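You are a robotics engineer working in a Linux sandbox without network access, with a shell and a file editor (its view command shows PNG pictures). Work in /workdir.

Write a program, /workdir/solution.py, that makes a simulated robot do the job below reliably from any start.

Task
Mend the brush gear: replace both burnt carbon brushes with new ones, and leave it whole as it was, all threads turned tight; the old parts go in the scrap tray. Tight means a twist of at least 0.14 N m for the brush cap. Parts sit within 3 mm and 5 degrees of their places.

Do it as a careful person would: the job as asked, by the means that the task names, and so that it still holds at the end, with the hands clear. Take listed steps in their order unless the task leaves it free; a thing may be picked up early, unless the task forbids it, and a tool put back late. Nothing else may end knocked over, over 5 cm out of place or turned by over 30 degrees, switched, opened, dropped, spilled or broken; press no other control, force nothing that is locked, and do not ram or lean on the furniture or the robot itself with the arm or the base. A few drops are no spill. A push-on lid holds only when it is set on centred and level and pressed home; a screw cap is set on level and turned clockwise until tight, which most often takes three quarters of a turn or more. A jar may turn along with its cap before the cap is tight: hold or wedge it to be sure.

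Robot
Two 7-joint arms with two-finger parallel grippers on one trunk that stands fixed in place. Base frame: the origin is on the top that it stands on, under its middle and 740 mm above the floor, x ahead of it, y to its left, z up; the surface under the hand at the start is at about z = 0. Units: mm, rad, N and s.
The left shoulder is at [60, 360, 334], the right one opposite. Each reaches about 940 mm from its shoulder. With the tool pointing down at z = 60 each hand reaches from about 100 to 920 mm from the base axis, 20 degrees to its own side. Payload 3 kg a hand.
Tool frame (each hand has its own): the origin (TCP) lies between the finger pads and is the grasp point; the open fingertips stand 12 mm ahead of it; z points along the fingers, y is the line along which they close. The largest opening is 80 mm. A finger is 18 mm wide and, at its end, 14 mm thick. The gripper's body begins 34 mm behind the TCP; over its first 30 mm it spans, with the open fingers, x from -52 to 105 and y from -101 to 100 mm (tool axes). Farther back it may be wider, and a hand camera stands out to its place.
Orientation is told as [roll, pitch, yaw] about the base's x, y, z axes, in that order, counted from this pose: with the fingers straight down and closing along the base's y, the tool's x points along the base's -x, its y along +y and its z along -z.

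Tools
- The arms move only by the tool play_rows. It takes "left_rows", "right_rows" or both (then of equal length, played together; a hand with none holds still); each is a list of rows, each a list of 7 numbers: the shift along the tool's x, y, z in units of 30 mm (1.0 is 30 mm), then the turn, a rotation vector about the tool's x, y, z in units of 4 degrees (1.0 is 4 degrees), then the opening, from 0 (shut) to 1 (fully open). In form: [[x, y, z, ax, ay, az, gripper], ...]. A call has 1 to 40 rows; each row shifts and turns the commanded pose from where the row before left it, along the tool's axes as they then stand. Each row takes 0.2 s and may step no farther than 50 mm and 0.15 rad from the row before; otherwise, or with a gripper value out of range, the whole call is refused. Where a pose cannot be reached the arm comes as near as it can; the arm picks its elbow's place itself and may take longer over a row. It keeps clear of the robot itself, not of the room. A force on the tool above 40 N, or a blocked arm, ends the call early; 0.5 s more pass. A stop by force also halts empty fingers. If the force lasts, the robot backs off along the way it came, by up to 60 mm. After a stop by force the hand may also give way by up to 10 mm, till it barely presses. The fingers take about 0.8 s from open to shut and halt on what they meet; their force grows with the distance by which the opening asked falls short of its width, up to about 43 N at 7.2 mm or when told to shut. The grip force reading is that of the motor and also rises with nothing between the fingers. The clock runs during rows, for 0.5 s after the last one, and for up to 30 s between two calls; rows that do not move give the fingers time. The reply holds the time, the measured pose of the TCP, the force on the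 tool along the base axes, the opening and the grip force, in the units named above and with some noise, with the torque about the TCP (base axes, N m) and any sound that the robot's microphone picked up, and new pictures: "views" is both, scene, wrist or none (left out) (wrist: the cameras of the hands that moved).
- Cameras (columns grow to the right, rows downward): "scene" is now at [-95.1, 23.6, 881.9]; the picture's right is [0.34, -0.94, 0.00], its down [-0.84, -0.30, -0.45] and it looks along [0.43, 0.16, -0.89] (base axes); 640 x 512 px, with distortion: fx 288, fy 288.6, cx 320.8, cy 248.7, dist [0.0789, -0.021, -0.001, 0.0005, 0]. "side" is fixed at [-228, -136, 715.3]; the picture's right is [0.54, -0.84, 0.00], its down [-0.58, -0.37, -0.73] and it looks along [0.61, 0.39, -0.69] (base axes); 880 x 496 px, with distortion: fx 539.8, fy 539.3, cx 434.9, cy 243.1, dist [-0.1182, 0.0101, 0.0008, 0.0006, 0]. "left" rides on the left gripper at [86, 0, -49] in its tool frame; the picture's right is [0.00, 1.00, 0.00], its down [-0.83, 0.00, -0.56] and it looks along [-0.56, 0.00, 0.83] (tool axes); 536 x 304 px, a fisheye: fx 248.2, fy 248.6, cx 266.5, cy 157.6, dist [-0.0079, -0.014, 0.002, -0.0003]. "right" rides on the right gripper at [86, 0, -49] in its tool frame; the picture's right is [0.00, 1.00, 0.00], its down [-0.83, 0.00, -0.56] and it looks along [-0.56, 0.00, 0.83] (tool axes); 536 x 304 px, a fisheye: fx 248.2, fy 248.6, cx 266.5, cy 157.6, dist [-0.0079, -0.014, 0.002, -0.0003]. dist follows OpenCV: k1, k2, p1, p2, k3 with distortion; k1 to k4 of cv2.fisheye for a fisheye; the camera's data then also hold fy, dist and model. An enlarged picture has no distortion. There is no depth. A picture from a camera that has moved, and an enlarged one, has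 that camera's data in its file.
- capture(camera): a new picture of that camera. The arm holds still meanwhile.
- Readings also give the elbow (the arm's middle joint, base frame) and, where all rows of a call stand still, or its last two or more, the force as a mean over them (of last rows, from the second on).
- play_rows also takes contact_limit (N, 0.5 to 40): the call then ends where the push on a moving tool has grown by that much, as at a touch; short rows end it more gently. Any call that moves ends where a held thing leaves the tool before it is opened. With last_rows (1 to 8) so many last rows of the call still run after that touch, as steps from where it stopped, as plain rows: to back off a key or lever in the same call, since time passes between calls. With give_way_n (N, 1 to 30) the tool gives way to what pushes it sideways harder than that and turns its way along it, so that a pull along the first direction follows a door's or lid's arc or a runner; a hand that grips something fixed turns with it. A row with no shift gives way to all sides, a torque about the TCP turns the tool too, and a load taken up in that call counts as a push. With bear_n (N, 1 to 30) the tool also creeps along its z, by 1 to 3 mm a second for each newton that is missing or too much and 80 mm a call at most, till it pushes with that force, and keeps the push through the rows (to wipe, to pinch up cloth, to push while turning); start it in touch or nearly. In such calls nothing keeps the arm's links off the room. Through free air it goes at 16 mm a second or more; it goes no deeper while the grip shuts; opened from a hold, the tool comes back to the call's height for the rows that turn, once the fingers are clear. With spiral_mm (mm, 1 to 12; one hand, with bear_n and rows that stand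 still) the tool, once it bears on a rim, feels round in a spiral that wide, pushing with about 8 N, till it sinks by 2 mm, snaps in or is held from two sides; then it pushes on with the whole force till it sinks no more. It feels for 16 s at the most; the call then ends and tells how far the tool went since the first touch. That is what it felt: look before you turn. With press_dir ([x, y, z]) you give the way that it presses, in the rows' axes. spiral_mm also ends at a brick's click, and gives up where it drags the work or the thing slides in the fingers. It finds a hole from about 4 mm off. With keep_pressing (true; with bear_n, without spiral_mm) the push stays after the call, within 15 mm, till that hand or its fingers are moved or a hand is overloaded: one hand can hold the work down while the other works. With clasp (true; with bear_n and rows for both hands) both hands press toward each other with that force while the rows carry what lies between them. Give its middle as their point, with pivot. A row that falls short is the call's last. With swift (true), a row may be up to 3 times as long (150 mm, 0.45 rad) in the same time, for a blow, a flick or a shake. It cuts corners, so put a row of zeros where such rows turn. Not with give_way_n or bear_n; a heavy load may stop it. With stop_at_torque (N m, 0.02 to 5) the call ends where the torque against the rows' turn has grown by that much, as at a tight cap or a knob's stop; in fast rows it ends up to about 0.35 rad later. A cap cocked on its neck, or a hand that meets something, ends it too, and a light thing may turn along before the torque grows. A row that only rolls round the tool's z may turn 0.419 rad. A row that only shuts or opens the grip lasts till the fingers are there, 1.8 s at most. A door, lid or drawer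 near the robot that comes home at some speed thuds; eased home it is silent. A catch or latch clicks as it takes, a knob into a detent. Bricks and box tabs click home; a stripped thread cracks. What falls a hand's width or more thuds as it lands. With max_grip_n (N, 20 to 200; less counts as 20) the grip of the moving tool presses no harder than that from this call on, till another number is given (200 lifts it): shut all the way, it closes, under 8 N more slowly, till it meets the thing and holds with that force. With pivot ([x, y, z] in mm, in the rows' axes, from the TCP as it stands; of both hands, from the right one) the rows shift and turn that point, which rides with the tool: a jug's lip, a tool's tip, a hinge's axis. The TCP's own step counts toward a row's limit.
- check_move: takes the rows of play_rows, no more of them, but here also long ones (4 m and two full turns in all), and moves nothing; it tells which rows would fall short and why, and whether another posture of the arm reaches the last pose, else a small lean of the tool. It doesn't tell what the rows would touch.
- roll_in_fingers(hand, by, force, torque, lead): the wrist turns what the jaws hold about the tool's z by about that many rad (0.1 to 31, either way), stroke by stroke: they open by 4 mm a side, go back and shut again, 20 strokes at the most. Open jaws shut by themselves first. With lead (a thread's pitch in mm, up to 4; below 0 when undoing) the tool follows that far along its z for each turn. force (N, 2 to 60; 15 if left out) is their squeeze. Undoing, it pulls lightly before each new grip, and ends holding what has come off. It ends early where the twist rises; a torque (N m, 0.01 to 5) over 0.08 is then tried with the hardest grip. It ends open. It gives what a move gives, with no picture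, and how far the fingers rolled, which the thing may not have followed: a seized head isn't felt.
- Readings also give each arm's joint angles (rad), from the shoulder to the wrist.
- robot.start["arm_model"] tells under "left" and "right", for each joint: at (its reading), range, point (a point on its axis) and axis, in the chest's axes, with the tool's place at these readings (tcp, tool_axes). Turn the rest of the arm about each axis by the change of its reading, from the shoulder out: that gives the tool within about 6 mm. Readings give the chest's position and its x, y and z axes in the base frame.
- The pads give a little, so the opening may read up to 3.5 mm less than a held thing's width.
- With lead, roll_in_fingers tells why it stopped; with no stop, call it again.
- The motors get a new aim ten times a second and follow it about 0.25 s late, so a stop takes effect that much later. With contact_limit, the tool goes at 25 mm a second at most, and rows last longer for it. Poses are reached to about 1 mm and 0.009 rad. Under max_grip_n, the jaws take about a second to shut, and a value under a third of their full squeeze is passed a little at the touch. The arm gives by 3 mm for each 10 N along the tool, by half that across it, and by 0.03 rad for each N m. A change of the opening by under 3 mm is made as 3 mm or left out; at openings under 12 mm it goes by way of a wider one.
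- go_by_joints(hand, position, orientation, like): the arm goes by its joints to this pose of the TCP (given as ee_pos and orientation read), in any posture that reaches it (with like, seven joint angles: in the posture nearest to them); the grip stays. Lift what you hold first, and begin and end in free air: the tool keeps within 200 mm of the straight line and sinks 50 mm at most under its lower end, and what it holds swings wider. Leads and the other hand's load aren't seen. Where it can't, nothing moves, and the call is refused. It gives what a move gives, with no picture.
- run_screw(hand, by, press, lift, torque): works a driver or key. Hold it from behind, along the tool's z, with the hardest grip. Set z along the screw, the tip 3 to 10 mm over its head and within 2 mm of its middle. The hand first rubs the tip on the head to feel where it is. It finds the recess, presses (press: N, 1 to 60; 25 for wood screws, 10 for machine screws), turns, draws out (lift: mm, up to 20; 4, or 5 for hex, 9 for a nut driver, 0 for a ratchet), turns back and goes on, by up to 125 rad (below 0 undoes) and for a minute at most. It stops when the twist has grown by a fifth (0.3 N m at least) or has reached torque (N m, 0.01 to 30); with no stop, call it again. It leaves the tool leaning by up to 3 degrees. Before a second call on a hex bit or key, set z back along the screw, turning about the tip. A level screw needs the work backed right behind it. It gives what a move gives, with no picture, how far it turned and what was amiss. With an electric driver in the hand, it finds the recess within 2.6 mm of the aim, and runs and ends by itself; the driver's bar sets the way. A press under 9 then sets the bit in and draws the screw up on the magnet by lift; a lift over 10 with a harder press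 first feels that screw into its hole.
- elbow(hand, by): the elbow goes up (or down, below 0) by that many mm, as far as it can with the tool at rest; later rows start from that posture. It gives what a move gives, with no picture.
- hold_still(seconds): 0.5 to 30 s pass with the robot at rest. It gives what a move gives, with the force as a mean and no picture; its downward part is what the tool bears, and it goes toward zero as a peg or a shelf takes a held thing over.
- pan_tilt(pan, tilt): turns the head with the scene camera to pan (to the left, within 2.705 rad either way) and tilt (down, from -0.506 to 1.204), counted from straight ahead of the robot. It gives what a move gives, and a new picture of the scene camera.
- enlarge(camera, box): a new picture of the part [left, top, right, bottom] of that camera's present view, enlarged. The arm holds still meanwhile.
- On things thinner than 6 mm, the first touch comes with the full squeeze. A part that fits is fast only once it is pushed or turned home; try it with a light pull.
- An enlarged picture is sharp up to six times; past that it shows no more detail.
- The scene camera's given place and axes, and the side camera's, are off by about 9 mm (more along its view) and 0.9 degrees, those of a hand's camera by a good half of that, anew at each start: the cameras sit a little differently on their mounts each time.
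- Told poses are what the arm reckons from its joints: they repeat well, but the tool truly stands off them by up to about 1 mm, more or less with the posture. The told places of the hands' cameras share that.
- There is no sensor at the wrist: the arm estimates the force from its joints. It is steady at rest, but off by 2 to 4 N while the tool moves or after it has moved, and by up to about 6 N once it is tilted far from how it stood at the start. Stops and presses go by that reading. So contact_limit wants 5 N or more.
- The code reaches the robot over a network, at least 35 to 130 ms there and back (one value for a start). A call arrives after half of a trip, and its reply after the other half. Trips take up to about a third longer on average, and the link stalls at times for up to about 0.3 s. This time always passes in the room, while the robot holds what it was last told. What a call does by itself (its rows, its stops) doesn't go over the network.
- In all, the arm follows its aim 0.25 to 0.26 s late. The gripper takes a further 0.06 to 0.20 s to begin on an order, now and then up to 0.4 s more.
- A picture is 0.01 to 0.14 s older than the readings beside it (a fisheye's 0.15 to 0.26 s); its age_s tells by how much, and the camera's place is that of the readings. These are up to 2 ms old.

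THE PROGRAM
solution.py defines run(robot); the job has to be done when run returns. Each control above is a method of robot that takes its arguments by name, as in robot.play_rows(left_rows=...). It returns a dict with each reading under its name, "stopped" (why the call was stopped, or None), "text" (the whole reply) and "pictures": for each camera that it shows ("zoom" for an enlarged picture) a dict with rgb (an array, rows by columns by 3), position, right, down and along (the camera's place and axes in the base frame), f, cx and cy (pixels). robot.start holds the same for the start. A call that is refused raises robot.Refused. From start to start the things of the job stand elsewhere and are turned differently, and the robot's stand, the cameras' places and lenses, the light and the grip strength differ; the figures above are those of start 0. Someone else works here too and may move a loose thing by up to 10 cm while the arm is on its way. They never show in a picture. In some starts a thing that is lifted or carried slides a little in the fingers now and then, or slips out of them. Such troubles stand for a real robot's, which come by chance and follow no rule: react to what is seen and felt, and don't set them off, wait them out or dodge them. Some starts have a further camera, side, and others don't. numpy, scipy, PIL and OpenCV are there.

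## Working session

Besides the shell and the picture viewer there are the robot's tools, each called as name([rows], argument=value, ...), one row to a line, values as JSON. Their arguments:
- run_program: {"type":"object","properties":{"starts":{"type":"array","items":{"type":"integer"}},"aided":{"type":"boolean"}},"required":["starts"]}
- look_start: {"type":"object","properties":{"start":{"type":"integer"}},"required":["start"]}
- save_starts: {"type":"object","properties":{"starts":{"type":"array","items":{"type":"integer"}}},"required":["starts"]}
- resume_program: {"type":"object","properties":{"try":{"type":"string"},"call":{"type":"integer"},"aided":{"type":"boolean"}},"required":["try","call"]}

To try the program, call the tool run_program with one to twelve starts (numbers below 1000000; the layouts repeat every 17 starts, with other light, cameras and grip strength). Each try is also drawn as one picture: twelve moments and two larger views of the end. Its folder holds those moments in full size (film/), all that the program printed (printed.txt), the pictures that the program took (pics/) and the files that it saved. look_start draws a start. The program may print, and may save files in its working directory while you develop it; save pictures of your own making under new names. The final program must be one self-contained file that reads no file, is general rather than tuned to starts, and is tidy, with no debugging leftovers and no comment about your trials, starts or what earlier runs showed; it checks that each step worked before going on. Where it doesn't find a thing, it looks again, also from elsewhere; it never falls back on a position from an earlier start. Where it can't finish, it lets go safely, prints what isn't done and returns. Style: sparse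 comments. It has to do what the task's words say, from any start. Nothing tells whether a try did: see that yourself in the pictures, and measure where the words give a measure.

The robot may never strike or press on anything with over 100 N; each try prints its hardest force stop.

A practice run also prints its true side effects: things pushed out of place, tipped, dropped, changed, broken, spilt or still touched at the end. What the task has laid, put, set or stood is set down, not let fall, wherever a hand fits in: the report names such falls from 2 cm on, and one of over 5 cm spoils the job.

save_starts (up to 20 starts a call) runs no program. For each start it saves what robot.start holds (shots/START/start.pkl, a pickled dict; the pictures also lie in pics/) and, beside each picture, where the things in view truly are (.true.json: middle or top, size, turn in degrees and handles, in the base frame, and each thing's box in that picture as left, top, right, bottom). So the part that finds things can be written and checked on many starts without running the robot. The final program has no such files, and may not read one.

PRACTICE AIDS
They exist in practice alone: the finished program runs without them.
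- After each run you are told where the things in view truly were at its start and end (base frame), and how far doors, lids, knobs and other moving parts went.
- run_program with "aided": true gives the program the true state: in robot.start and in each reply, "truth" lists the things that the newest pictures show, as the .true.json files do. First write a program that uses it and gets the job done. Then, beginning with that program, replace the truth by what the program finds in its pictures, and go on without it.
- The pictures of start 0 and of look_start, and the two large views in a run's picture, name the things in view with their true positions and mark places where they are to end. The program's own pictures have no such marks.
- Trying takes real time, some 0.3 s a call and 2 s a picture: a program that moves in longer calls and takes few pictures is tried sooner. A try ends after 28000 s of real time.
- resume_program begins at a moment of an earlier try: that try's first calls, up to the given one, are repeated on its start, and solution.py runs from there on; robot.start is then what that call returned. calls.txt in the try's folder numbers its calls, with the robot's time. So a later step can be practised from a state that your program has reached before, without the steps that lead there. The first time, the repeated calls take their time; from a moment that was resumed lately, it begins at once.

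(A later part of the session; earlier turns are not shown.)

View /workdir/tmp/a.png

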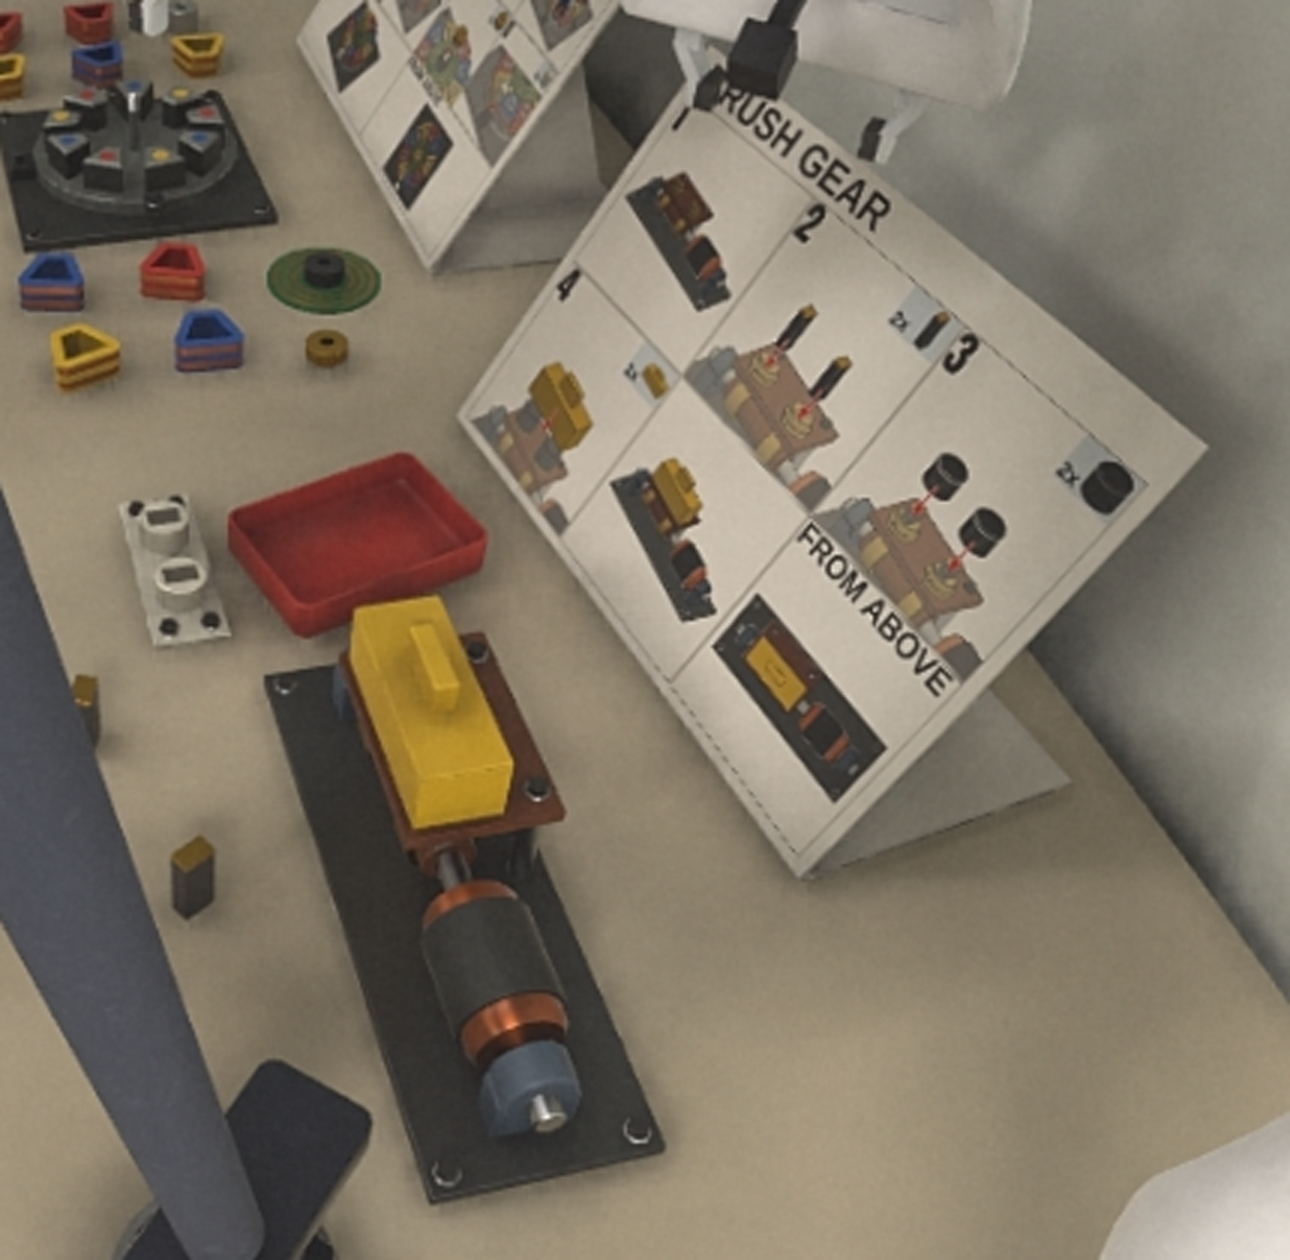

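View /workdir/tmp/scenes1.png

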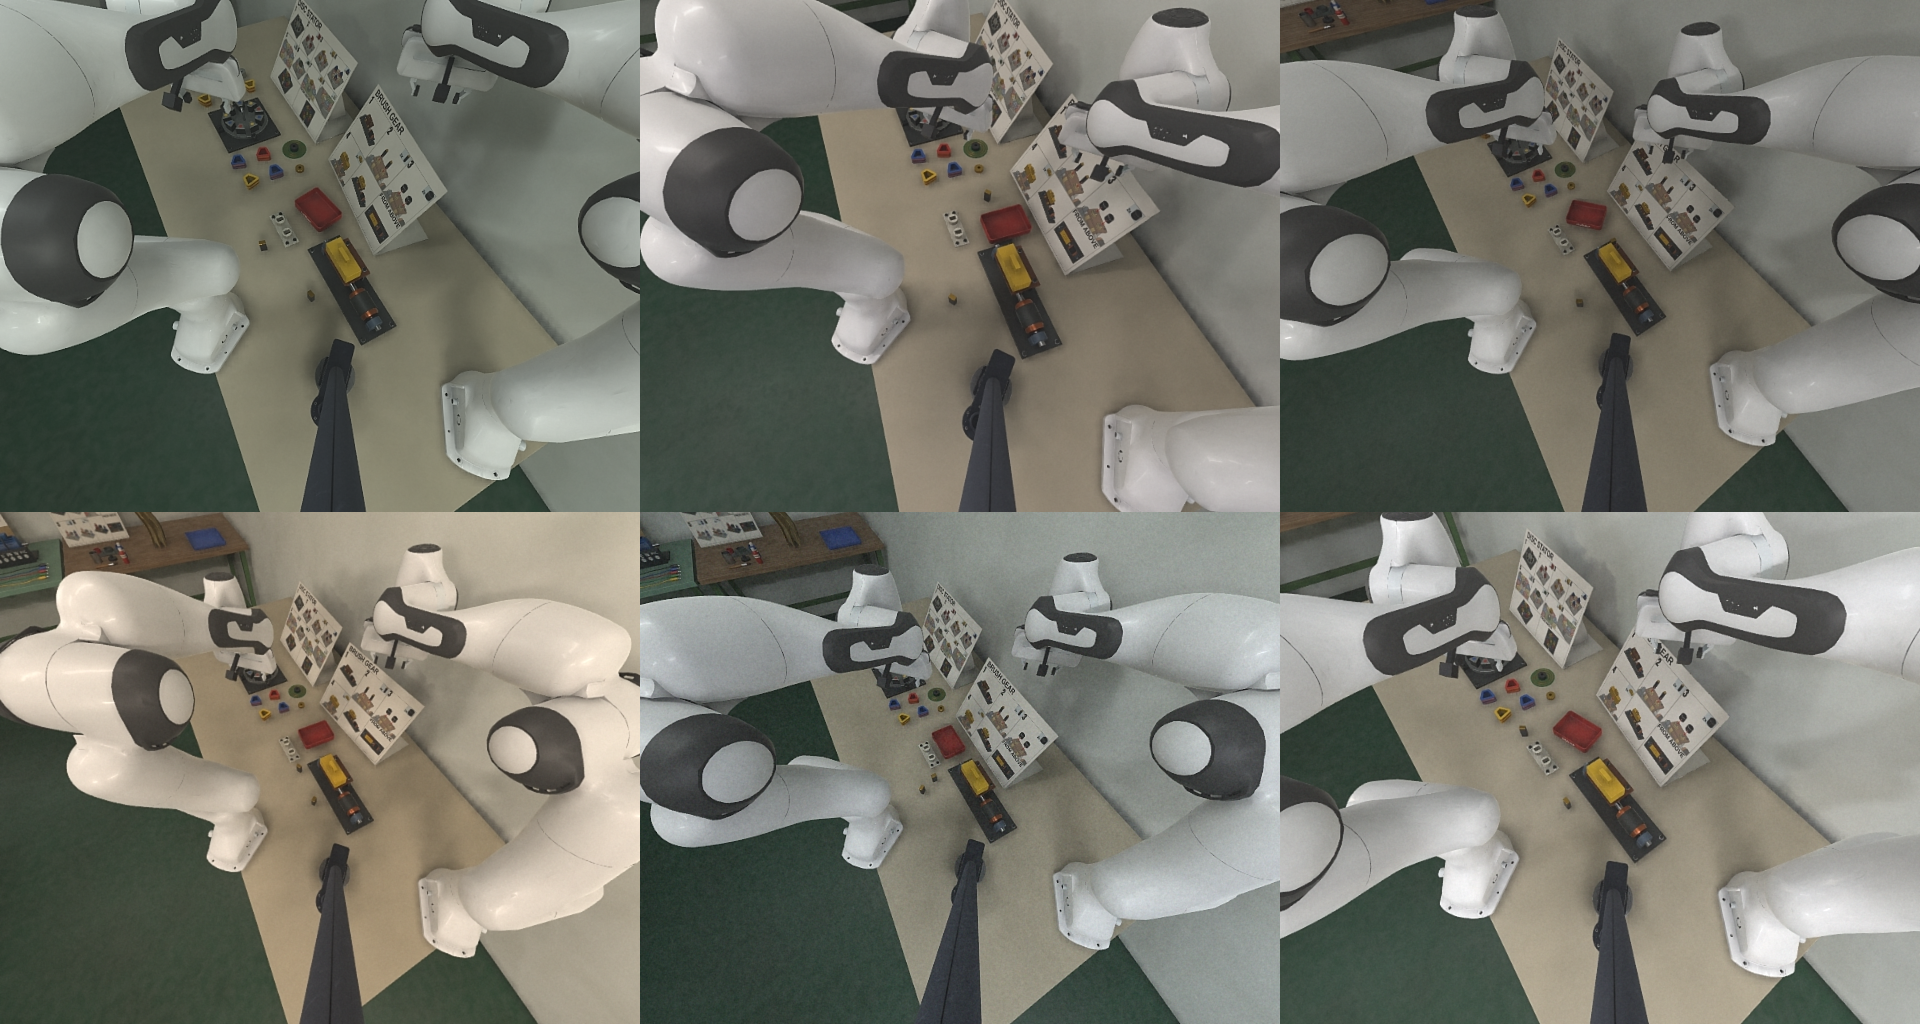

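```bash
cd /workdir; python3 -c "
import cv2,numpy as np,json
out=[]
for s in [8,12,14,7,15,16]:
    i=cv2.imread(f'shots/{s}/pics/000_side.png')
    T=json.load(open(f'shots/{s}/pics/000_side.true.json'))['things']
    g=[t for t in T if t['name']=='brush guard'][0]['box']
    for t in T:
        if 'carbon' in t['name']: print(s,t)
    cx,cy=(g[0]+g[2])//2,(g[1]+g[3])//2
    i=cv2.copyMakeBorder(i,200,200,200,200,0)
    out.append(cv2.resize(i[cy+200-130:cy+200+130,cx+200-150:cx+200+110],None,fx=2.4,fy=2.4,interpolation=cv2.INTER_CUBIC))
cv2.imwrite('tmp/a.png',np.vstack([np.hstack(out[:3]),np.hstack(out[3:])]))
"
```

```text
8 {'name': 'new carbon brush', 'centre': [394.0, 89.0, 31.0], 'size': [12.0, 20.0, 46.0], 'yaw': 41.0, 'tilt': 0, 'foot_top_z': [8.0, 54.0], 'box': [419, 291, 432, 313]}
8 {'name': 'new carbon brush', 'centre': [156.0, 149.0, 23.0], 'size': [12.0, 20.0, 46.0], 'yaw': 9.0, 'tilt': 0, 'foot_top_z': [0.0, 46.0], 'box': [477, 208, 487, 226]}
12 {'name': 'new carbon brush', 'centre': [296.0, 248.0, 23.0], 'size': [12.0, 20.0, 46.0], 'yaw': 165.0, 'tilt': 0, 'foot_top_z': [0.0, 46.0], 'box': [483, 394, 498, 431]}
12 {'name': 'new carbon brush', 'centre': [406.0, 158.0, 6.0], 'size': [12.0, 20.0, 46.0], 'yaw': 85.0, 'tilt': 90, 'foot_top_z': [0.0, 13.0], 'box': [409, 359, 437, 382]}
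14 {'name': 'new carbon brush', 'centre': [399.0, 200.0, 6.0], 'size': [12.0, 20.0, 46.0], 'yaw': -172.0, 'tilt': 90, 'foot_top_z': [0.0, 13.0], 'box': [430, 325, 458, 347]}
14 {'name': 'new carbon brush', 'centre': [164.0, 131.0, 23.0], 'size': [12.0, 20.0, 46.0], 'yaw': 95.0, 'tilt': 0, 'foot_top_z': [0.0, 46.0], 'box': [474, 231, 484, 254]}
7 {'name': 'new carbon brush', 'centre': [529.0, 237.0, 23.0], 'size': [12.0, 20.0, 46.0], 'yaw': 172.0, 'tilt': 0, 'foot_top_z': [0.0, 46.0], 'box': [402, 192, 413, 210]}
7 {'name': 'new carbon brush', 'centre': [159.0, 182.0, 23.0], 'size': [12.0, 20.0, 46.0], 'yaw': -9.0, 'tilt': 0, 'foot_top_z': [0.0, 46.0], 'box': [395, 335, 407, 354]}
15 {'name': 'new carbon brush', 'centre': [382.0, -24.0, 23.0], 'size': [12.0, 20.0, 46.0], 'yaw': -84.0, 'tilt': 0, 'foot_top_z': [0.0, 46.0], 'box': [527, 310, 542, 340]}
15 {'name': 'new carbon brush', 'centre': [241.0, 256.0, 23.0], 'size': [12.0, 20.0, 46.0], 'yaw': 0.0, 'tilt': 0, 'foot_top_z': [0.0, 46.0], 'box': [333, 296, 350, 324]}
16 {'name': 'new carbon brush', 'centre': [154.0, 131.0, 23.0], 'size': [12.0, 20.0, 46.0], 'yaw': -133.0, 'tilt': 0, 'foot_top_z': [0.0, 46.0], 'box': [437, 377, 454, 406]}
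16 {'name': 'new carbon brush', 'centre': [326.0, -24.0, 23.0], 'size': [12.0, 20.0, 46.0], 'yaw': 0.0, 'tilt': 0, 'foot_top_z': [0.0, 46.0], 'box': [550, 291, 565, 316]}
```

View /workdir/tmp/a.png

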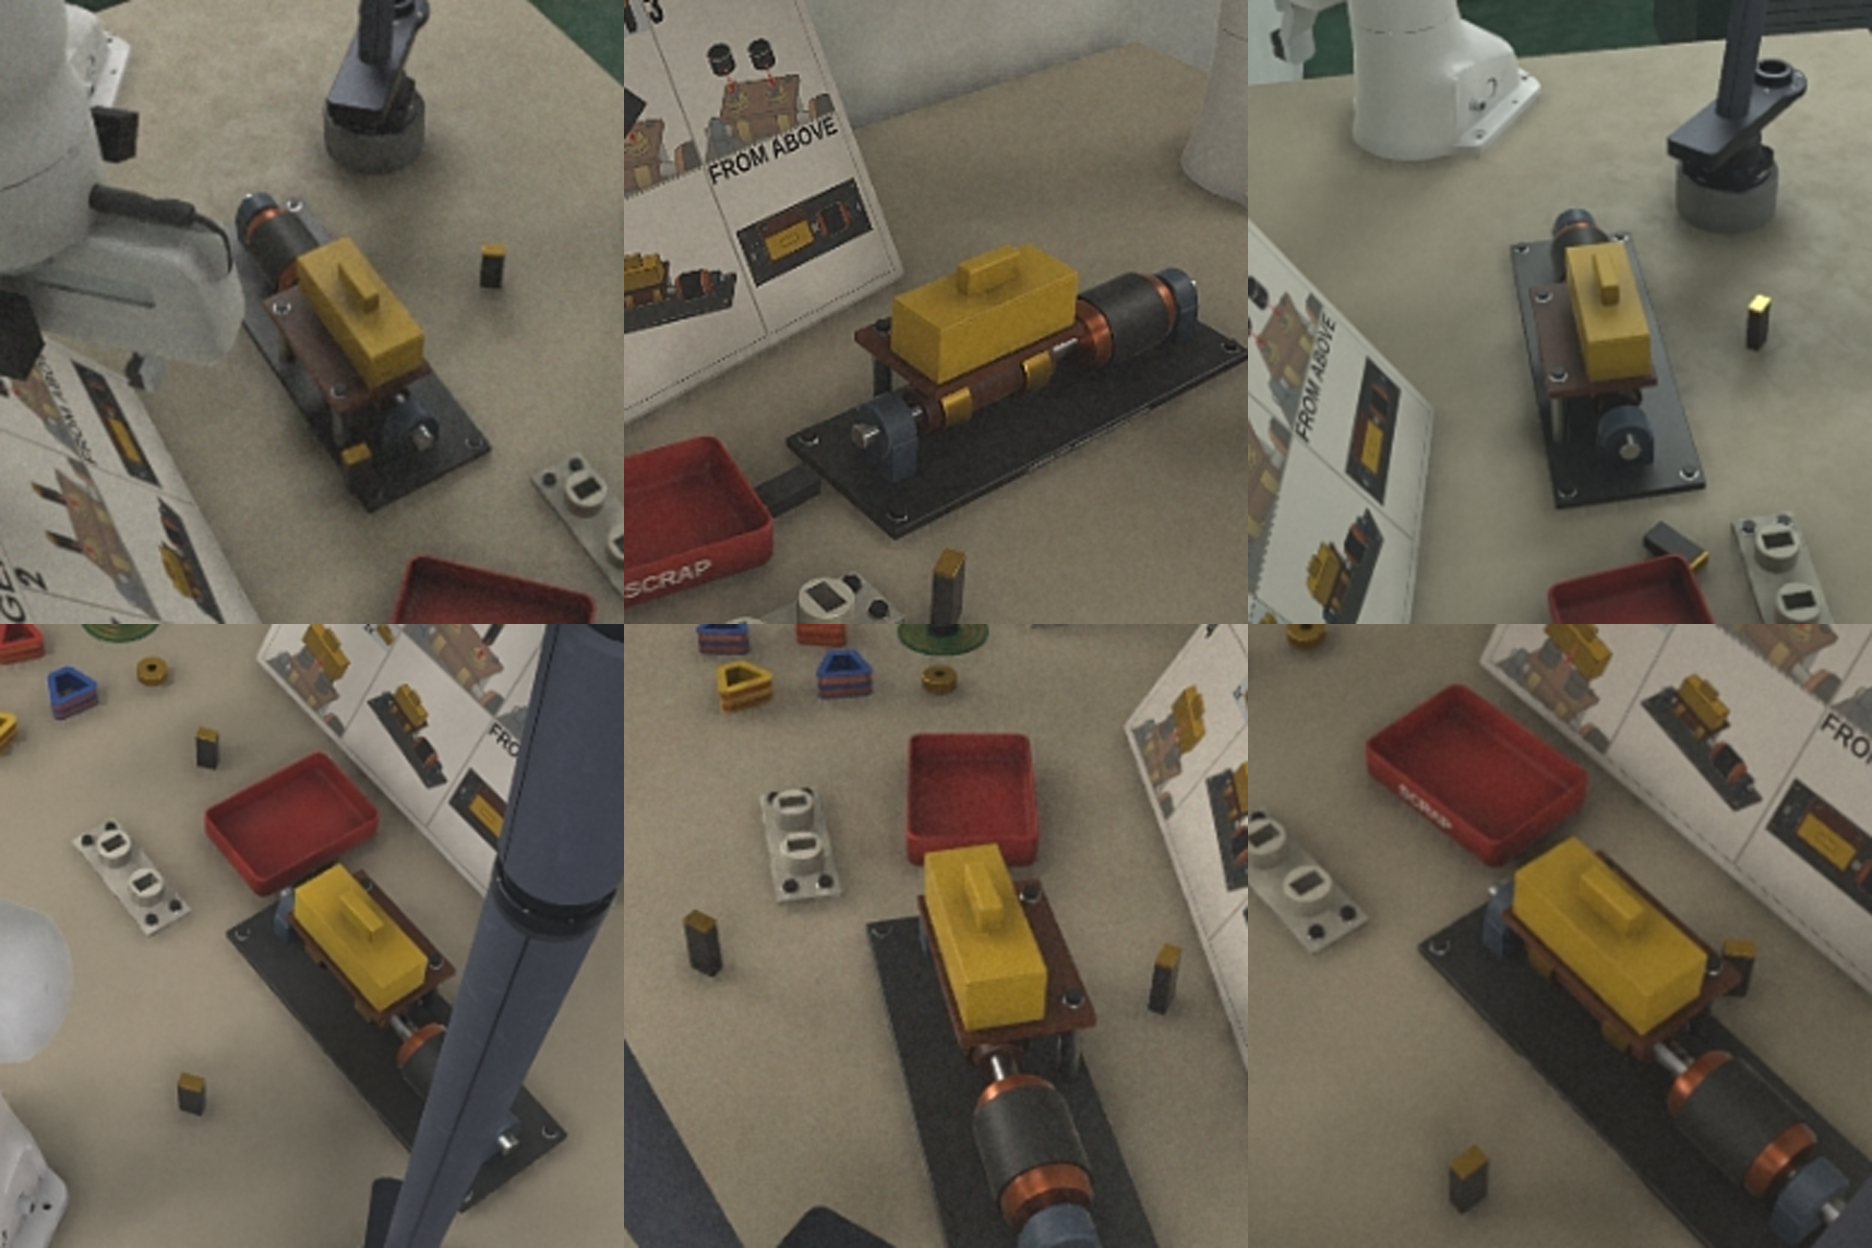

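```bash
mkdir -p /workdir/dev && cd /workdir && cat > dev/base.py <<'EOF'
import math, pickle
import numpy as np, cv2
from scipy.spatial.transform import Rotation as Rot

R0 = np.diag([-1.0, 1.0, -1.0])
def rz(a): return Rot.from_rotvec([0, 0, a]).as_matrix()
def ry(a): return Rot.from_rotvec([0, a, 0]).as_matrix()
def rx(a): return Rot.from_rotvec([a, 0, 0]).as_matrix()
def down(yaw, pitch=0.0, roll=0.0): return rz(yaw) @ ry(pitch) @ rx(roll) @ R0
D = math.radians

class Arm:
    def __init__(s, robot, side):
        s.r, s.side = robot, side
        s.take(robot.start); s.g = s.width / 80 if s.last[side+'_gripper_force']<5 else 0
    def take(s, rep):
        s.last = rep
        s.p = np.array(rep[s.side + '_ee_pos'], float)
        s.R = Rot.from_euler('xyz', rep[s.side + '_orientation']).as_matrix() @ R0
        s.width = rep[s.side + '_width']; s.f = np.array(rep[s.side + '_force']); s.q = np.array(rep[s.side + '_joint angles'])
        s.tq = np.array(rep[s.side + '_wrist_torque'])
        return rep
    def rows(s, wps, step=40, astep=0.13):
        p, R = s.p, s.R; out = []
        for p1, R1 in wps:
            p1 = np.array(p1, float); R1 = R if R1 is None else R1
            rv = Rot.from_matrix(R.T @ R1).as_rotvec()
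            n = max(1, math.ceil(np.linalg.norm(p1 - p) / step), math.ceil(np.linalg.norm(rv) / astep))
            d = (p1 - p) / n; dR = Rot.from_rotvec(rv / n).as_matrix()
            for i in range(n):
                out.append([*(R.T @ d / 30), *(rv / n / D(4)), s.g]); R = R @ dR
            p = p1
        return [[float(v) for v in r] for r in out]
    def play(s, rows, **k):
        for i in range(0, len(rows), 40):
            rep = s.take(s.r.play_rows(**{s.side + '_rows': rows[i:i + 40]}, **k))
            if rep['stopped']: break
        return rep
    def go(s, p, R=None, step=40, **k):
        rep = s.play(s.rows([(p, R)], step), **k)
        print('go', np.round(p, 1), '->', s.p, s.last[s.side+'_orientation'], 'f', s.f, 'w', s.width, 'q', s.q, rep['stopped'])
        return rep
    def grip(s, w, **k):
        s.g = w / 80
        rep = s.play([[0, 0, 0, 0, 0, 0, s.g]] * 1, **k)
        print('grip', w, s.width, rep[s.side + '_gripper_force'], s.p, s.f, rep['stopped'])
        return rep

def truth(rep, name):
    return [t for t in rep.get('truth', []) if t['name'] == name]
EOF
cat > dev/e1.py <<'EOF'
def run(robot):
    print(robot.start.keys()); print(robot.start.get('truth'))
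    print([m for m in dir(robot) if not m.startswith('_')])
    L = Arm(robot, 'left'); Rr = Arm(robot, 'right')
    robot.enlarge(camera='scene', box=[340, 130, 500, 270])
    rep=robot.enlarge(camera='scene', box=[280, 200, 400, 320])
    print({k:(v.shape if k=='rgb' else v) for k,v in rep['pictures']['zoom'].items()})
    g = np.array([290, 64, 134.])
    L.go(g + [0, 0, 150], down(D(-45)))
    rep = robot.capture(camera='left'); print(rep['text']); print(rep.get('truth'))
    rep=robot.enlarge(camera='left', box=[168, 20, 368, 180])
    print({k:(v.shape if k=='rgb' else v) for k,v in rep['pictures']['zoom'].items()})
    L.grip(40)
    L.go(g + [0, 0, 50], down(D(-45)))
    rep = robot.capture(camera='left')
    L.go(g + [0, 0, 50], down(D(45)))
    rep = robot.capture(camera='left')
    L.go(g + [0, 0, -3], down(D(45)), step=10, contact_limit=8)
    rep = robot.capture(camera='left')
    L.grip(0)
    rep = robot.capture(camera='left')
    for i in range(5):
        L.go(L.p + [0, 0, 2], down(D(45)), step=2)
    L.go(g + [0, 0, 70], down(D(45)), step=10)
    rep = robot.capture(camera='left')
    robot.enlarge(camera='scene', box=[310, 220, 400, 310])
    robot.enlarge(camera='side', box=[450, 220, 590, 360])
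    print(rep['text'])
EOF
cat dev/base.py dev/e1.py > solution.py
```

```text
(no output)
```

run_program(starts=[0], aided=true)

```text
start 0: the program ran to its end; ended at 21 s after 23 calls; force stops 0; side effects: br guard is still touched; picture: runs/002_start0/film.png
truly, at the start (base frame, mm): new carbon brush middle [179.0, 134.0, 23.0], turned -106.0 degrees; new carbon brush middle [239.0, 246.0, 23.0], turned 113.0 degrees; brush guard middle [290.0, 64.0, 104.0], turned -135.0 degrees; scrap top [456.0, 192.0, 4.0], turned 151.0 degrees; leaflet middle [568.0, -24.0, 133.0], turned -127.0 degrees; yellow coil middle [523.0, 460.0, 12.0], turned -116.0 degrees; blue coil middle [590.0, 392.0, 12.0], turned -139.0 degrees; blue coil middle [590.0, 534.0, 12.0], turned -150.0 degrees; hand nut middle [633.0, 315.0, 8.0], turned -135.0 degrees; scrap tray middle [456.0, 192.0, 15.0], turned 151.0 degrees; red coil middle [654.0, 463.0, 12.0], turned -155.0 degrees; connection board middle [721.0, 368.0, 9.0], turned -135.0 degrees
truly, at the end (base frame, mm): new carbon brush middle [179.0, 134.0, 23.0], turned -106.0 degrees; new carbon brush middle [239.0, 246.0, 23.0], turned 113.0 degrees; brush cap middle [315.0, 88.0, 94.0], turned -135.0 degrees; brush cap middle [265.0, 39.0, 94.0], turned -135.0 degrees; brush guard middle [289.0, 63.0, 177.0], turned -135.0 degrees; scrap top [456.0, 192.0, 4.0], turned 151.0 degrees; leaflet middle [568.0, -24.0, 133.0], turned -127.0 degrees; scrap tray middle [456.0, 192.0, 15.0], turned 151.0 degrees; hand nut middle [633.0, 315.0, 8.0], turned -135.0 degrees
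'name': 'new carbon brush', 'centre': [239.0, 246.0, 23.0], 'size': [12.0, 20.0, 46.0], 'yaw': 113.0, 'tilt': 0, 'foot_top_z': [0.0, 46.0]}, {'name': 'brush guard', 'centre': [290.0, 64.0, 104.0], 'size': [117.0, 47.0, 60.0], 'yaw': -135.0, 'tilt': 0, 'foot_top_z': [74.0, 134.0]}, {'name': 'scrap', 'top': [456.0, 192.0, 4.0], 'size': [134.0, 94.0], 'yaw': 151.0}, {'name': 'leaflet', 'centre': [568.0, -24.0, 133.0], 'size': [420.0, 193.0, 265.0], 'yaw': -127.0, 'tilt': 0, 'foot_top_z': [0.0, 265.0]}, {'name': 'scrap tray', 'centre': [456.0, 192.0, 15.0], 'size': [140.0, 100.0, 30.0], 'yaw': 151.0, 'tilt': 0, 'foot_top_z': [0.0, 30.0]}, {'name': 'hand nut', 'centre': [633.0, 315.0, 8.0], 'size': [32.0, 32.0, 16.0], 'yaw': -135.0, 'tilt': 0, 'foot_top_z': [0.0, 16.0]}]
{'position': array([227.3, 125.5, 331.8]), 'right': array([0.7041, 0.7101, 0.002 ]), 'down': array([ 0.5856, -0.5823,  0.5638]), 'along': array([ 0.4015, -0.3958, -0.8259]), 'f': 552.7, 'cx': 263.2, 'cy': 425.8, 'age_s': 0.218, 'rgb': (536, 536, 3)}
grip 40 40.0 0.1 [289.2  64.1 283.5] [1.7 0.6 0.9] None
go [290.  64. 184.] -> [289.8  63.7 184. ] [0.0, 0.004, -0.78] f [ 0.3 -0.8  1.2] w 40.0 q [ 0.431 -0.283  0.524  2.784  0.241  0.621 -0.042] None
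go [290.  64. 184.] -> [290.2  64.1 183.9] [-0.003, 0.0, 0.785] f [-0.3 -0.3 -0.7] w 40.0 q [ 0.194 -0.337  0.784  2.777  0.4    0.644  1.408] None
go [290.  64. 131.] -> [289.8  63.9 131.3] [-0.002, 0.002, 0.782] f [-0.3  0.6  0.4] w 40.0 q [ 0.082 -0.126  0.881  2.805  0.239  0.426  1.525] None
grip 0 13.4 43.2 [290.   63.7 131.4] [ 0.7 -0.1  0.1] None
go [290.   63.7 133.4] -> [290.2  63.7 133.5] [0.007, 0.005, 0.782] f [ 0.3 -0.4 -0.9] w 13.4 q [ 0.086 -0.131  0.874  2.796  0.248  0.449  1.515] None
go [290.2  63.7 135.5] -> [290.   63.7 135.5] [0.003, -0.004, 0.791] f [-0.1 -0.2 -1.3] w 13.4 q [ 0.089 -0.143  0.878  2.798  0.248  0.452  1.527] None
go [290.   63.7 137.5] -> [290.   63.7 137.4] [-0.003, 0.0, 0.782] f [ 0.  -1.1 -2.5] w 13.4 q [ 0.101 -0.154  0.869  2.803  0.272  0.449  1.501] None
go [290.   63.7 139.4] -> [289.9  64.  139.3] [-0.003, 0.0, 0.782] f [-0.2 -0.2 -2.1] w 13.4 q [ 0.106 -0.162  0.866  2.803  0.281  0.457  1.496] None
go [289.9  64.  141.3] -> [290.1  63.8 141.2] [-0.005, 0.0, 0.791] f [ 0.8  0.8 -1.1] w 13.4 q [ 0.112 -0.173  0.862  2.801  0.293  0.466  1.496] None
go [290.  64. 204.] -> [289.7  63.5 204. ] [0.007, 0.005, 0.782] f [ 0.9 -0.5 -1.5] w 13.4 q [ 0.194 -0.403  0.773  2.754  0.429  0.738  1.379] None
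taken
```

```bash
cd /workdir; ls runs/002_start0 runs/002_start0/*/; cat runs/002_start0/calls.txt; head -c 2500 runs/002_start0/printed.txt | cut -c1-600; tail -22 runs/002_start0/printed.txt | cut -c1-400
```

```text
runs/002_start0:
calls.txt
film
film.png
pics
printed.txt
solution.py

runs/002_start0/film/:
00_0s.png
01_0s.png
02_6s.png
03_6s.png
04_6s.png
05_12s.png
06_12s.png
07_18s.png
08_18s.png
09_18s.png
10_21s.png
11_21s.png

runs/002_start0/pics/:
000_left.json
000_left.png
000_right.json
000_right.png
000_scene.json
000_scene.png
000_side.json
000_side.png
001_zoom.json
001_zoom.png
002_zoom.json
002_zoom.png
004_left.json
004_left.png
005_zoom.json
005_zoom.png
009_left.json
009_left.png
011_left.json
011_left.png
014_left.json
014_left.png
016_left.json
016_left.png
024_left.json
024_left.png
025_zoom.json
025_zoom.png
026_zoom.json
026_zoom.png
1 0.2 s enlarge
2 0.5 s enlarge
3 3.3 s play_rows
4 3.4 s capture
5 3.6 s enlarge
6 4.8 s play_rows
7 6.1 s play_rows
8 6.3 s capture
9 9.5 s play_rows
10 9.7 s capture
11 12.4 s play_rows
12 12.6 s capture
13 13.8 s play_rows
14 14.0 s capture
15 14.9 s play_rows
16 15.7 s play_rows
17 16.6 s play_rows
18 17.4 s play_rows
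19 18.3 s play_rows
20 20.3 s play_rows
21 20.5 s capture
22 20.6 s enlarge
23 20.8 s enlarge
dict_keys(['stopped', 'text', 'time', 'left_ee_pos', 'left_orientation', 'left_force', 'left_wrist_torque', 'left_width', 'left_gripper_force', 'left_joint angles', 'left_elbow', 'right_ee_pos', 'right_orientation', 'right_force', 'right_wrist_torque', 'right_width', 'right_gripper_force', 'right_joint angles', 'right_elbow', 'chest position', 'chest axes', 'head pan, tilt', 'truth', 'pictures', 'arm_model'])
[{'name': 'new carbon brush', 'centre': [179.0, 134.0, 23.0], 'size': [12.0, 20.0, 46.0], 'yaw': -106.0, 'tilt': 0, 'foot_top_z': [0.0, 46.0]}, {'name': 'new carbon brush', 'centre': [239.0, 246.0, 23.0], 'size': [12.0, 20.0, 46.0], 'yaw': 113.0, 'tilt': 0, 'foot_top_z': [0.0, 46.0]}, {'name': 'brush guard', 'centre': [290.0, 64.0, 104.0], 'size': [117.0, 47.0, 60.0], 'yaw': -135.0, 'tilt': 0, 'foot_top_z': [74.0, 134.0]}, {'name': 'scrap', 'top': [456.0, 192.0, 4.0], 'size': [134.0, 94.0], 'yaw': 151.0}, {'name': 'leaflet', 'centre': [568.0, -24.0, 133.0], 'size': [420.0, 193.0, 265.0], 'yaw'
['Refused', 'start']
{'position': array([-95.1,  23.6, 881.9]), 'right': array([ 0.3417, -0.9398,  0.    ]), 'down': array([-0.837 , -0.3043, -0.4548]), 'along': array([ 0.4274,  0.1554, -0.8906]), 'f': 1235.8, 'cx': 238.5, 'cy': 207.9, 'age_s': 0.029, 'rgb': (512, 640, 3)}
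go [290.  64. 284.] -> [289.1  63.7 284. ] [0.001, -0.001, -0.782] f [ 1.   0.4 -0.1] w 80.0 q [ 0.464 -0.525  0.447  2.677  0.264  0.962 -0.079] None
taken
[{'name': 'new carbon brush', 'centre': [179.0
dict_keys(['stopped', 'text', 'time', 'left_ee_pos', 'left_orientation', 'left_force', 'left_wrist_torque', 'left_width', 'left_gripper_force', 'left_joint angles', 'left_elbow', 'right_ee_pos', 'right_orientation', 'right_force', 'right_wrist_torque', 'right_width', 'right_gripper_force', 'right_joint angles', 'right_elbow', 'chest position', 'chest axes', 'head pan, tilt', 'truth', 'pictures', '
[{'name': 'new carbon brush', 'centre': [179.0, 134.0, 23.0], 'size': [12.0, 20.0, 46.0], 'yaw': -106.0, 'tilt': 0, 'foot_top_z': [0.0, 46.0]}, {'name': 'new carbon brush', 'centre': [239.0, 246.0, 23.0], 'size': [12.0, 20.0, 46.0], 'yaw': 113.0, 'tilt': 0, 'foot_top_z': [0.0, 46.0]}, {'name': 'brush guard', 'centre': [290.0, 64.0, 104.0], 'size': [117.0, 47.0, 60.0], 'yaw': -135.0, 'tilt': 0, 'fo
['Refused', 'start']
{'position': array([-95.1,  23.6, 881.9]), 'right': array([ 0.3417, -0.9398,  0.    ]), 'down': array([-0.837 , -0.3043, -0.4548]), 'along': array([ 0.4274,  0.1554, -0.8906]), 'f': 1235.8, 'cx': 238.5, 'cy': 207.9, 'age_s': 0.029, 'rgb': (512, 640, 3)}
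go [290.  64. 284.] -> [289.1  63.7 284. ] [0.001, -0.001, -0.782] f [ 1.   0.4 -0.1] w 80.0 q [ 0.464 -0.525  0.447  2.677  0.264  0.962 -0.079] None
taken
[{'name': 'new carbon brush', 'centre': [179.0, 134.0, 23.0], 'size': [12.0, 20.0, 46.0], 'yaw': -106.0, 'tilt': 0, 'foot_top_z': [0.0, 46.0]}, {'name': 'new carbon brush', 'centre': [239.0, 246.0, 23.0], 'size': [12.0, 20.0, 46.0], 'yaw': 113.0, 'tilt': 0, 'foot_top_z': [0.0, 46.0]}, {'name': 'brush guard', 'centre': [290.0, 64.0, 104.0], 'size': [117.0, 47.0, 60.0], 'yaw': -135.0, 'tilt': 0, 'fo
{'position': array([227.3, 125.5, 331.8]), 'right': array([0.7041, 0.7101, 0.002 ]), 'down': array([ 0.5856, -0.5823,  0.5638]), 'along': array([ 0.4015, -0.3958, -0.8259]), 'f': 552.7, 'cx': 263.2, 'cy': 425.8, 'age_s': 0.218, 'rgb': (536, 536, 3)}
grip 40 40.0 0.1 [289.2  64.1 283.5] [1.7 0.6 0.9] None
go [290.  64. 184.] -> [289.8  63.7 184. ] [0.0, 0.004, -0.78] f [ 0.3 -0.8  1.2] w 40.0 q [ 0.431 -0.283  0.524  2.784  0.241  0.621 -0.042] None
go [290.  64. 184.] -> [290.2  64.1 183.9] [-0.003, 0.0, 0.785] f [-0.3 -0.3 -0.7] w 40.0 q [ 0.194 -0.337  0.784  2.777  0.4    0.644  1.408] None
go [290.  64. 131.] -> [289.8  63.9 131.3] [-0.002, 0.002, 0.782] f [-0.3  0.6  0.4] w 40.0 q [ 0.082 -0.126  0.881  2.805  0.239  0.426  1.525] None
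grip 0 13.4 43.2 [290.   63.7 131.4] [ 0.7 -0.1  0.1] None
go [290.   63.7 133.4] -> [290.2  63.7 133.5] [0.007, 0.005, 0.782] f [ 0.3 -0.4 -0.9] w 13.4 q [ 0.086 -0.131  0.874  2.796  0.248  0.449  1.515] None
go [290.2  63.7 135.5] -> [290.   63.7 135.5] [0.003, -0.004, 0.791] f [-0.1 -0.2 -1.3] w 13.4 q [ 0.089 -0.143  0.878  2.798  0.248  0.452  1.527] None
go [290.   63.7 137.5] -> [290.   63.7 137.4] [-0.003, 0.0, 0.782] f [ 0.  -1.1 -2.5] w 13.4 q [ 0.101 -0.154  0.869  2.803  0.272  0.449  1.501] None
go [290.   63.7 139.4] -> [289.9  64.  139.3] [-0.003, 0.0, 0.782] f [-0.2 -0.2 -2.1] w 13.4 q [ 0.106 -0.162  0.866  2.803  0.281  0.457  1.496] None
go [289.9  64.  141.3] -> [290.1  63.8 141.2] [-0.005, 0.0, 0.791] f [ 0.8  0.8 -1.1] w 13.4 q [ 0.112 -0.173  0.862  2.801  0.293  0.466  1.496] None
go [290.  64. 204.] -> [289.7  63.5 204. ] [0.007, 0.005, 0.782] f [ 0.9 -0.5 -1.5] w 13.4 q [ 0.194 -0.403  0.773  2.754  0.429  0.738  1.379] None
taken
```

View /workdir/runs/002_start0/film.png

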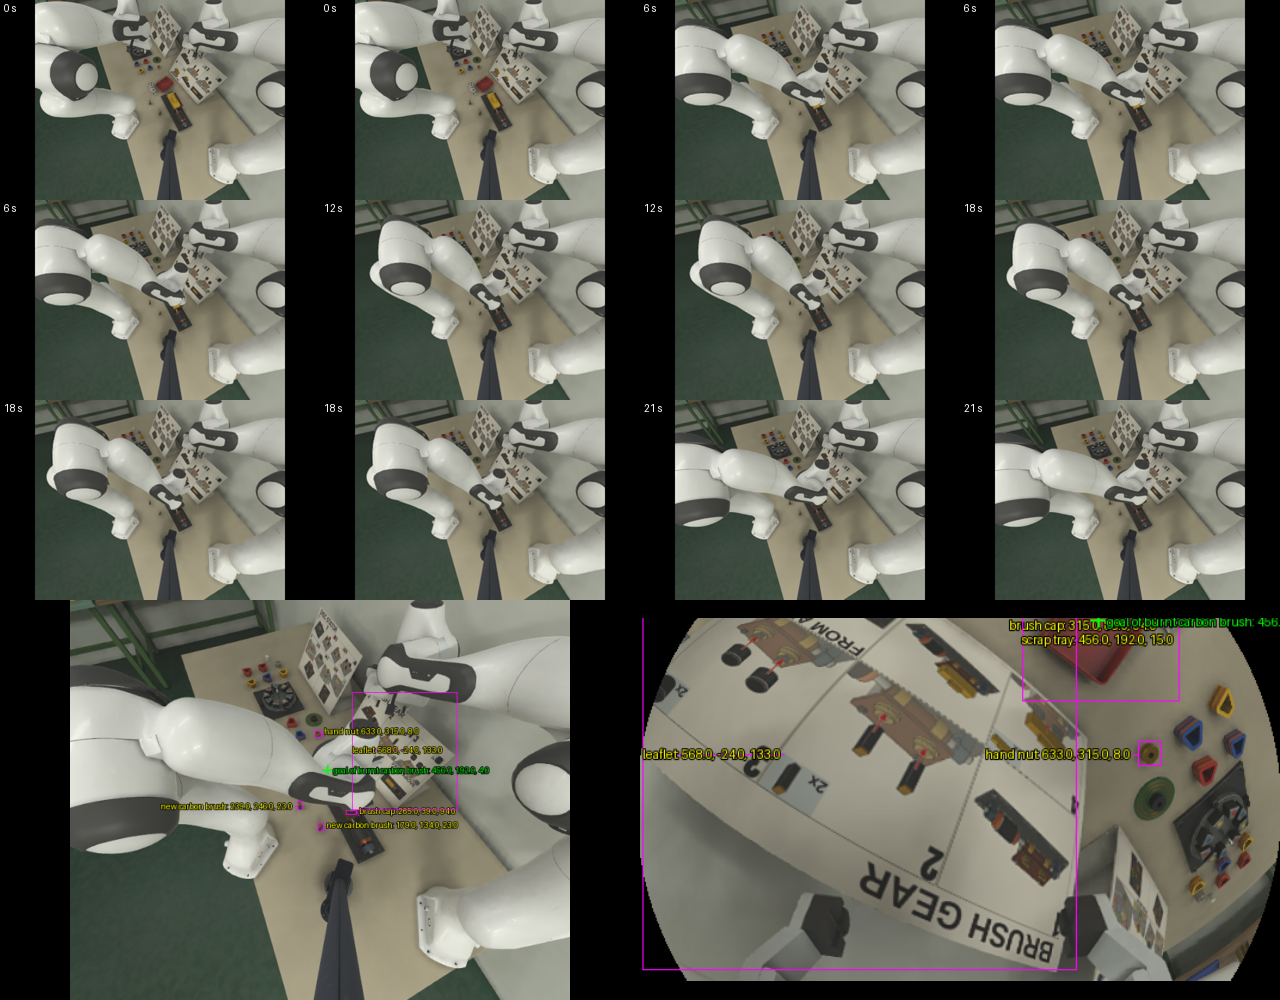

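```bash
cd /workdir; cat > dev/mont.py <<'EOF'
import sys,cv2,numpy as np
# mont.py out cols height files...
out,cols,h=sys.argv[1],int(sys.argv[2]),int(sys.argv[3])
ims=[]
for f in sys.argv[4:]:
    i=cv2.imread(f); s=h/i.shape[0]; i=cv2.resize(i,None,fx=s,fy=s,interpolation=cv2.INTER_CUBIC if s>1 else cv2.INTER_AREA)
    cv2.putText(i,'/'.join(f.split('/')[-3:]).replace('/pics','').replace('.png',''),(4,14),0,0.45,(255,255,0),1)
    ims.append(i[:h])
w=max(i.shape[1] for i in ims)
ims=[cv2.copyMakeBorder(i,0,h-i.shape[0],0,w-i.shape[1],0) for i in ims]
while len(ims)%cols: ims.append(np.zeros_like(ims[0]))
cv2.imwrite(out,np.vstack([np.hstack(ims[k:k+cols]) for k in range(0,len(ims),cols)]))
EOF
P=runs/002_start0/pics; python3 dev/mont.py tmp/a.png 2 512 $P/001_zoom.png $P/005_zoom.png $P/025_zoom.png $P/026_zoom.png;  python3 dev/mont.py tmp/b.png 3 304 $P/004_left.png $P/009_left.png $P/011_left.png $P/014_left.png $P/016_left.png $P/024_left.png
```

```text
(no output)
```

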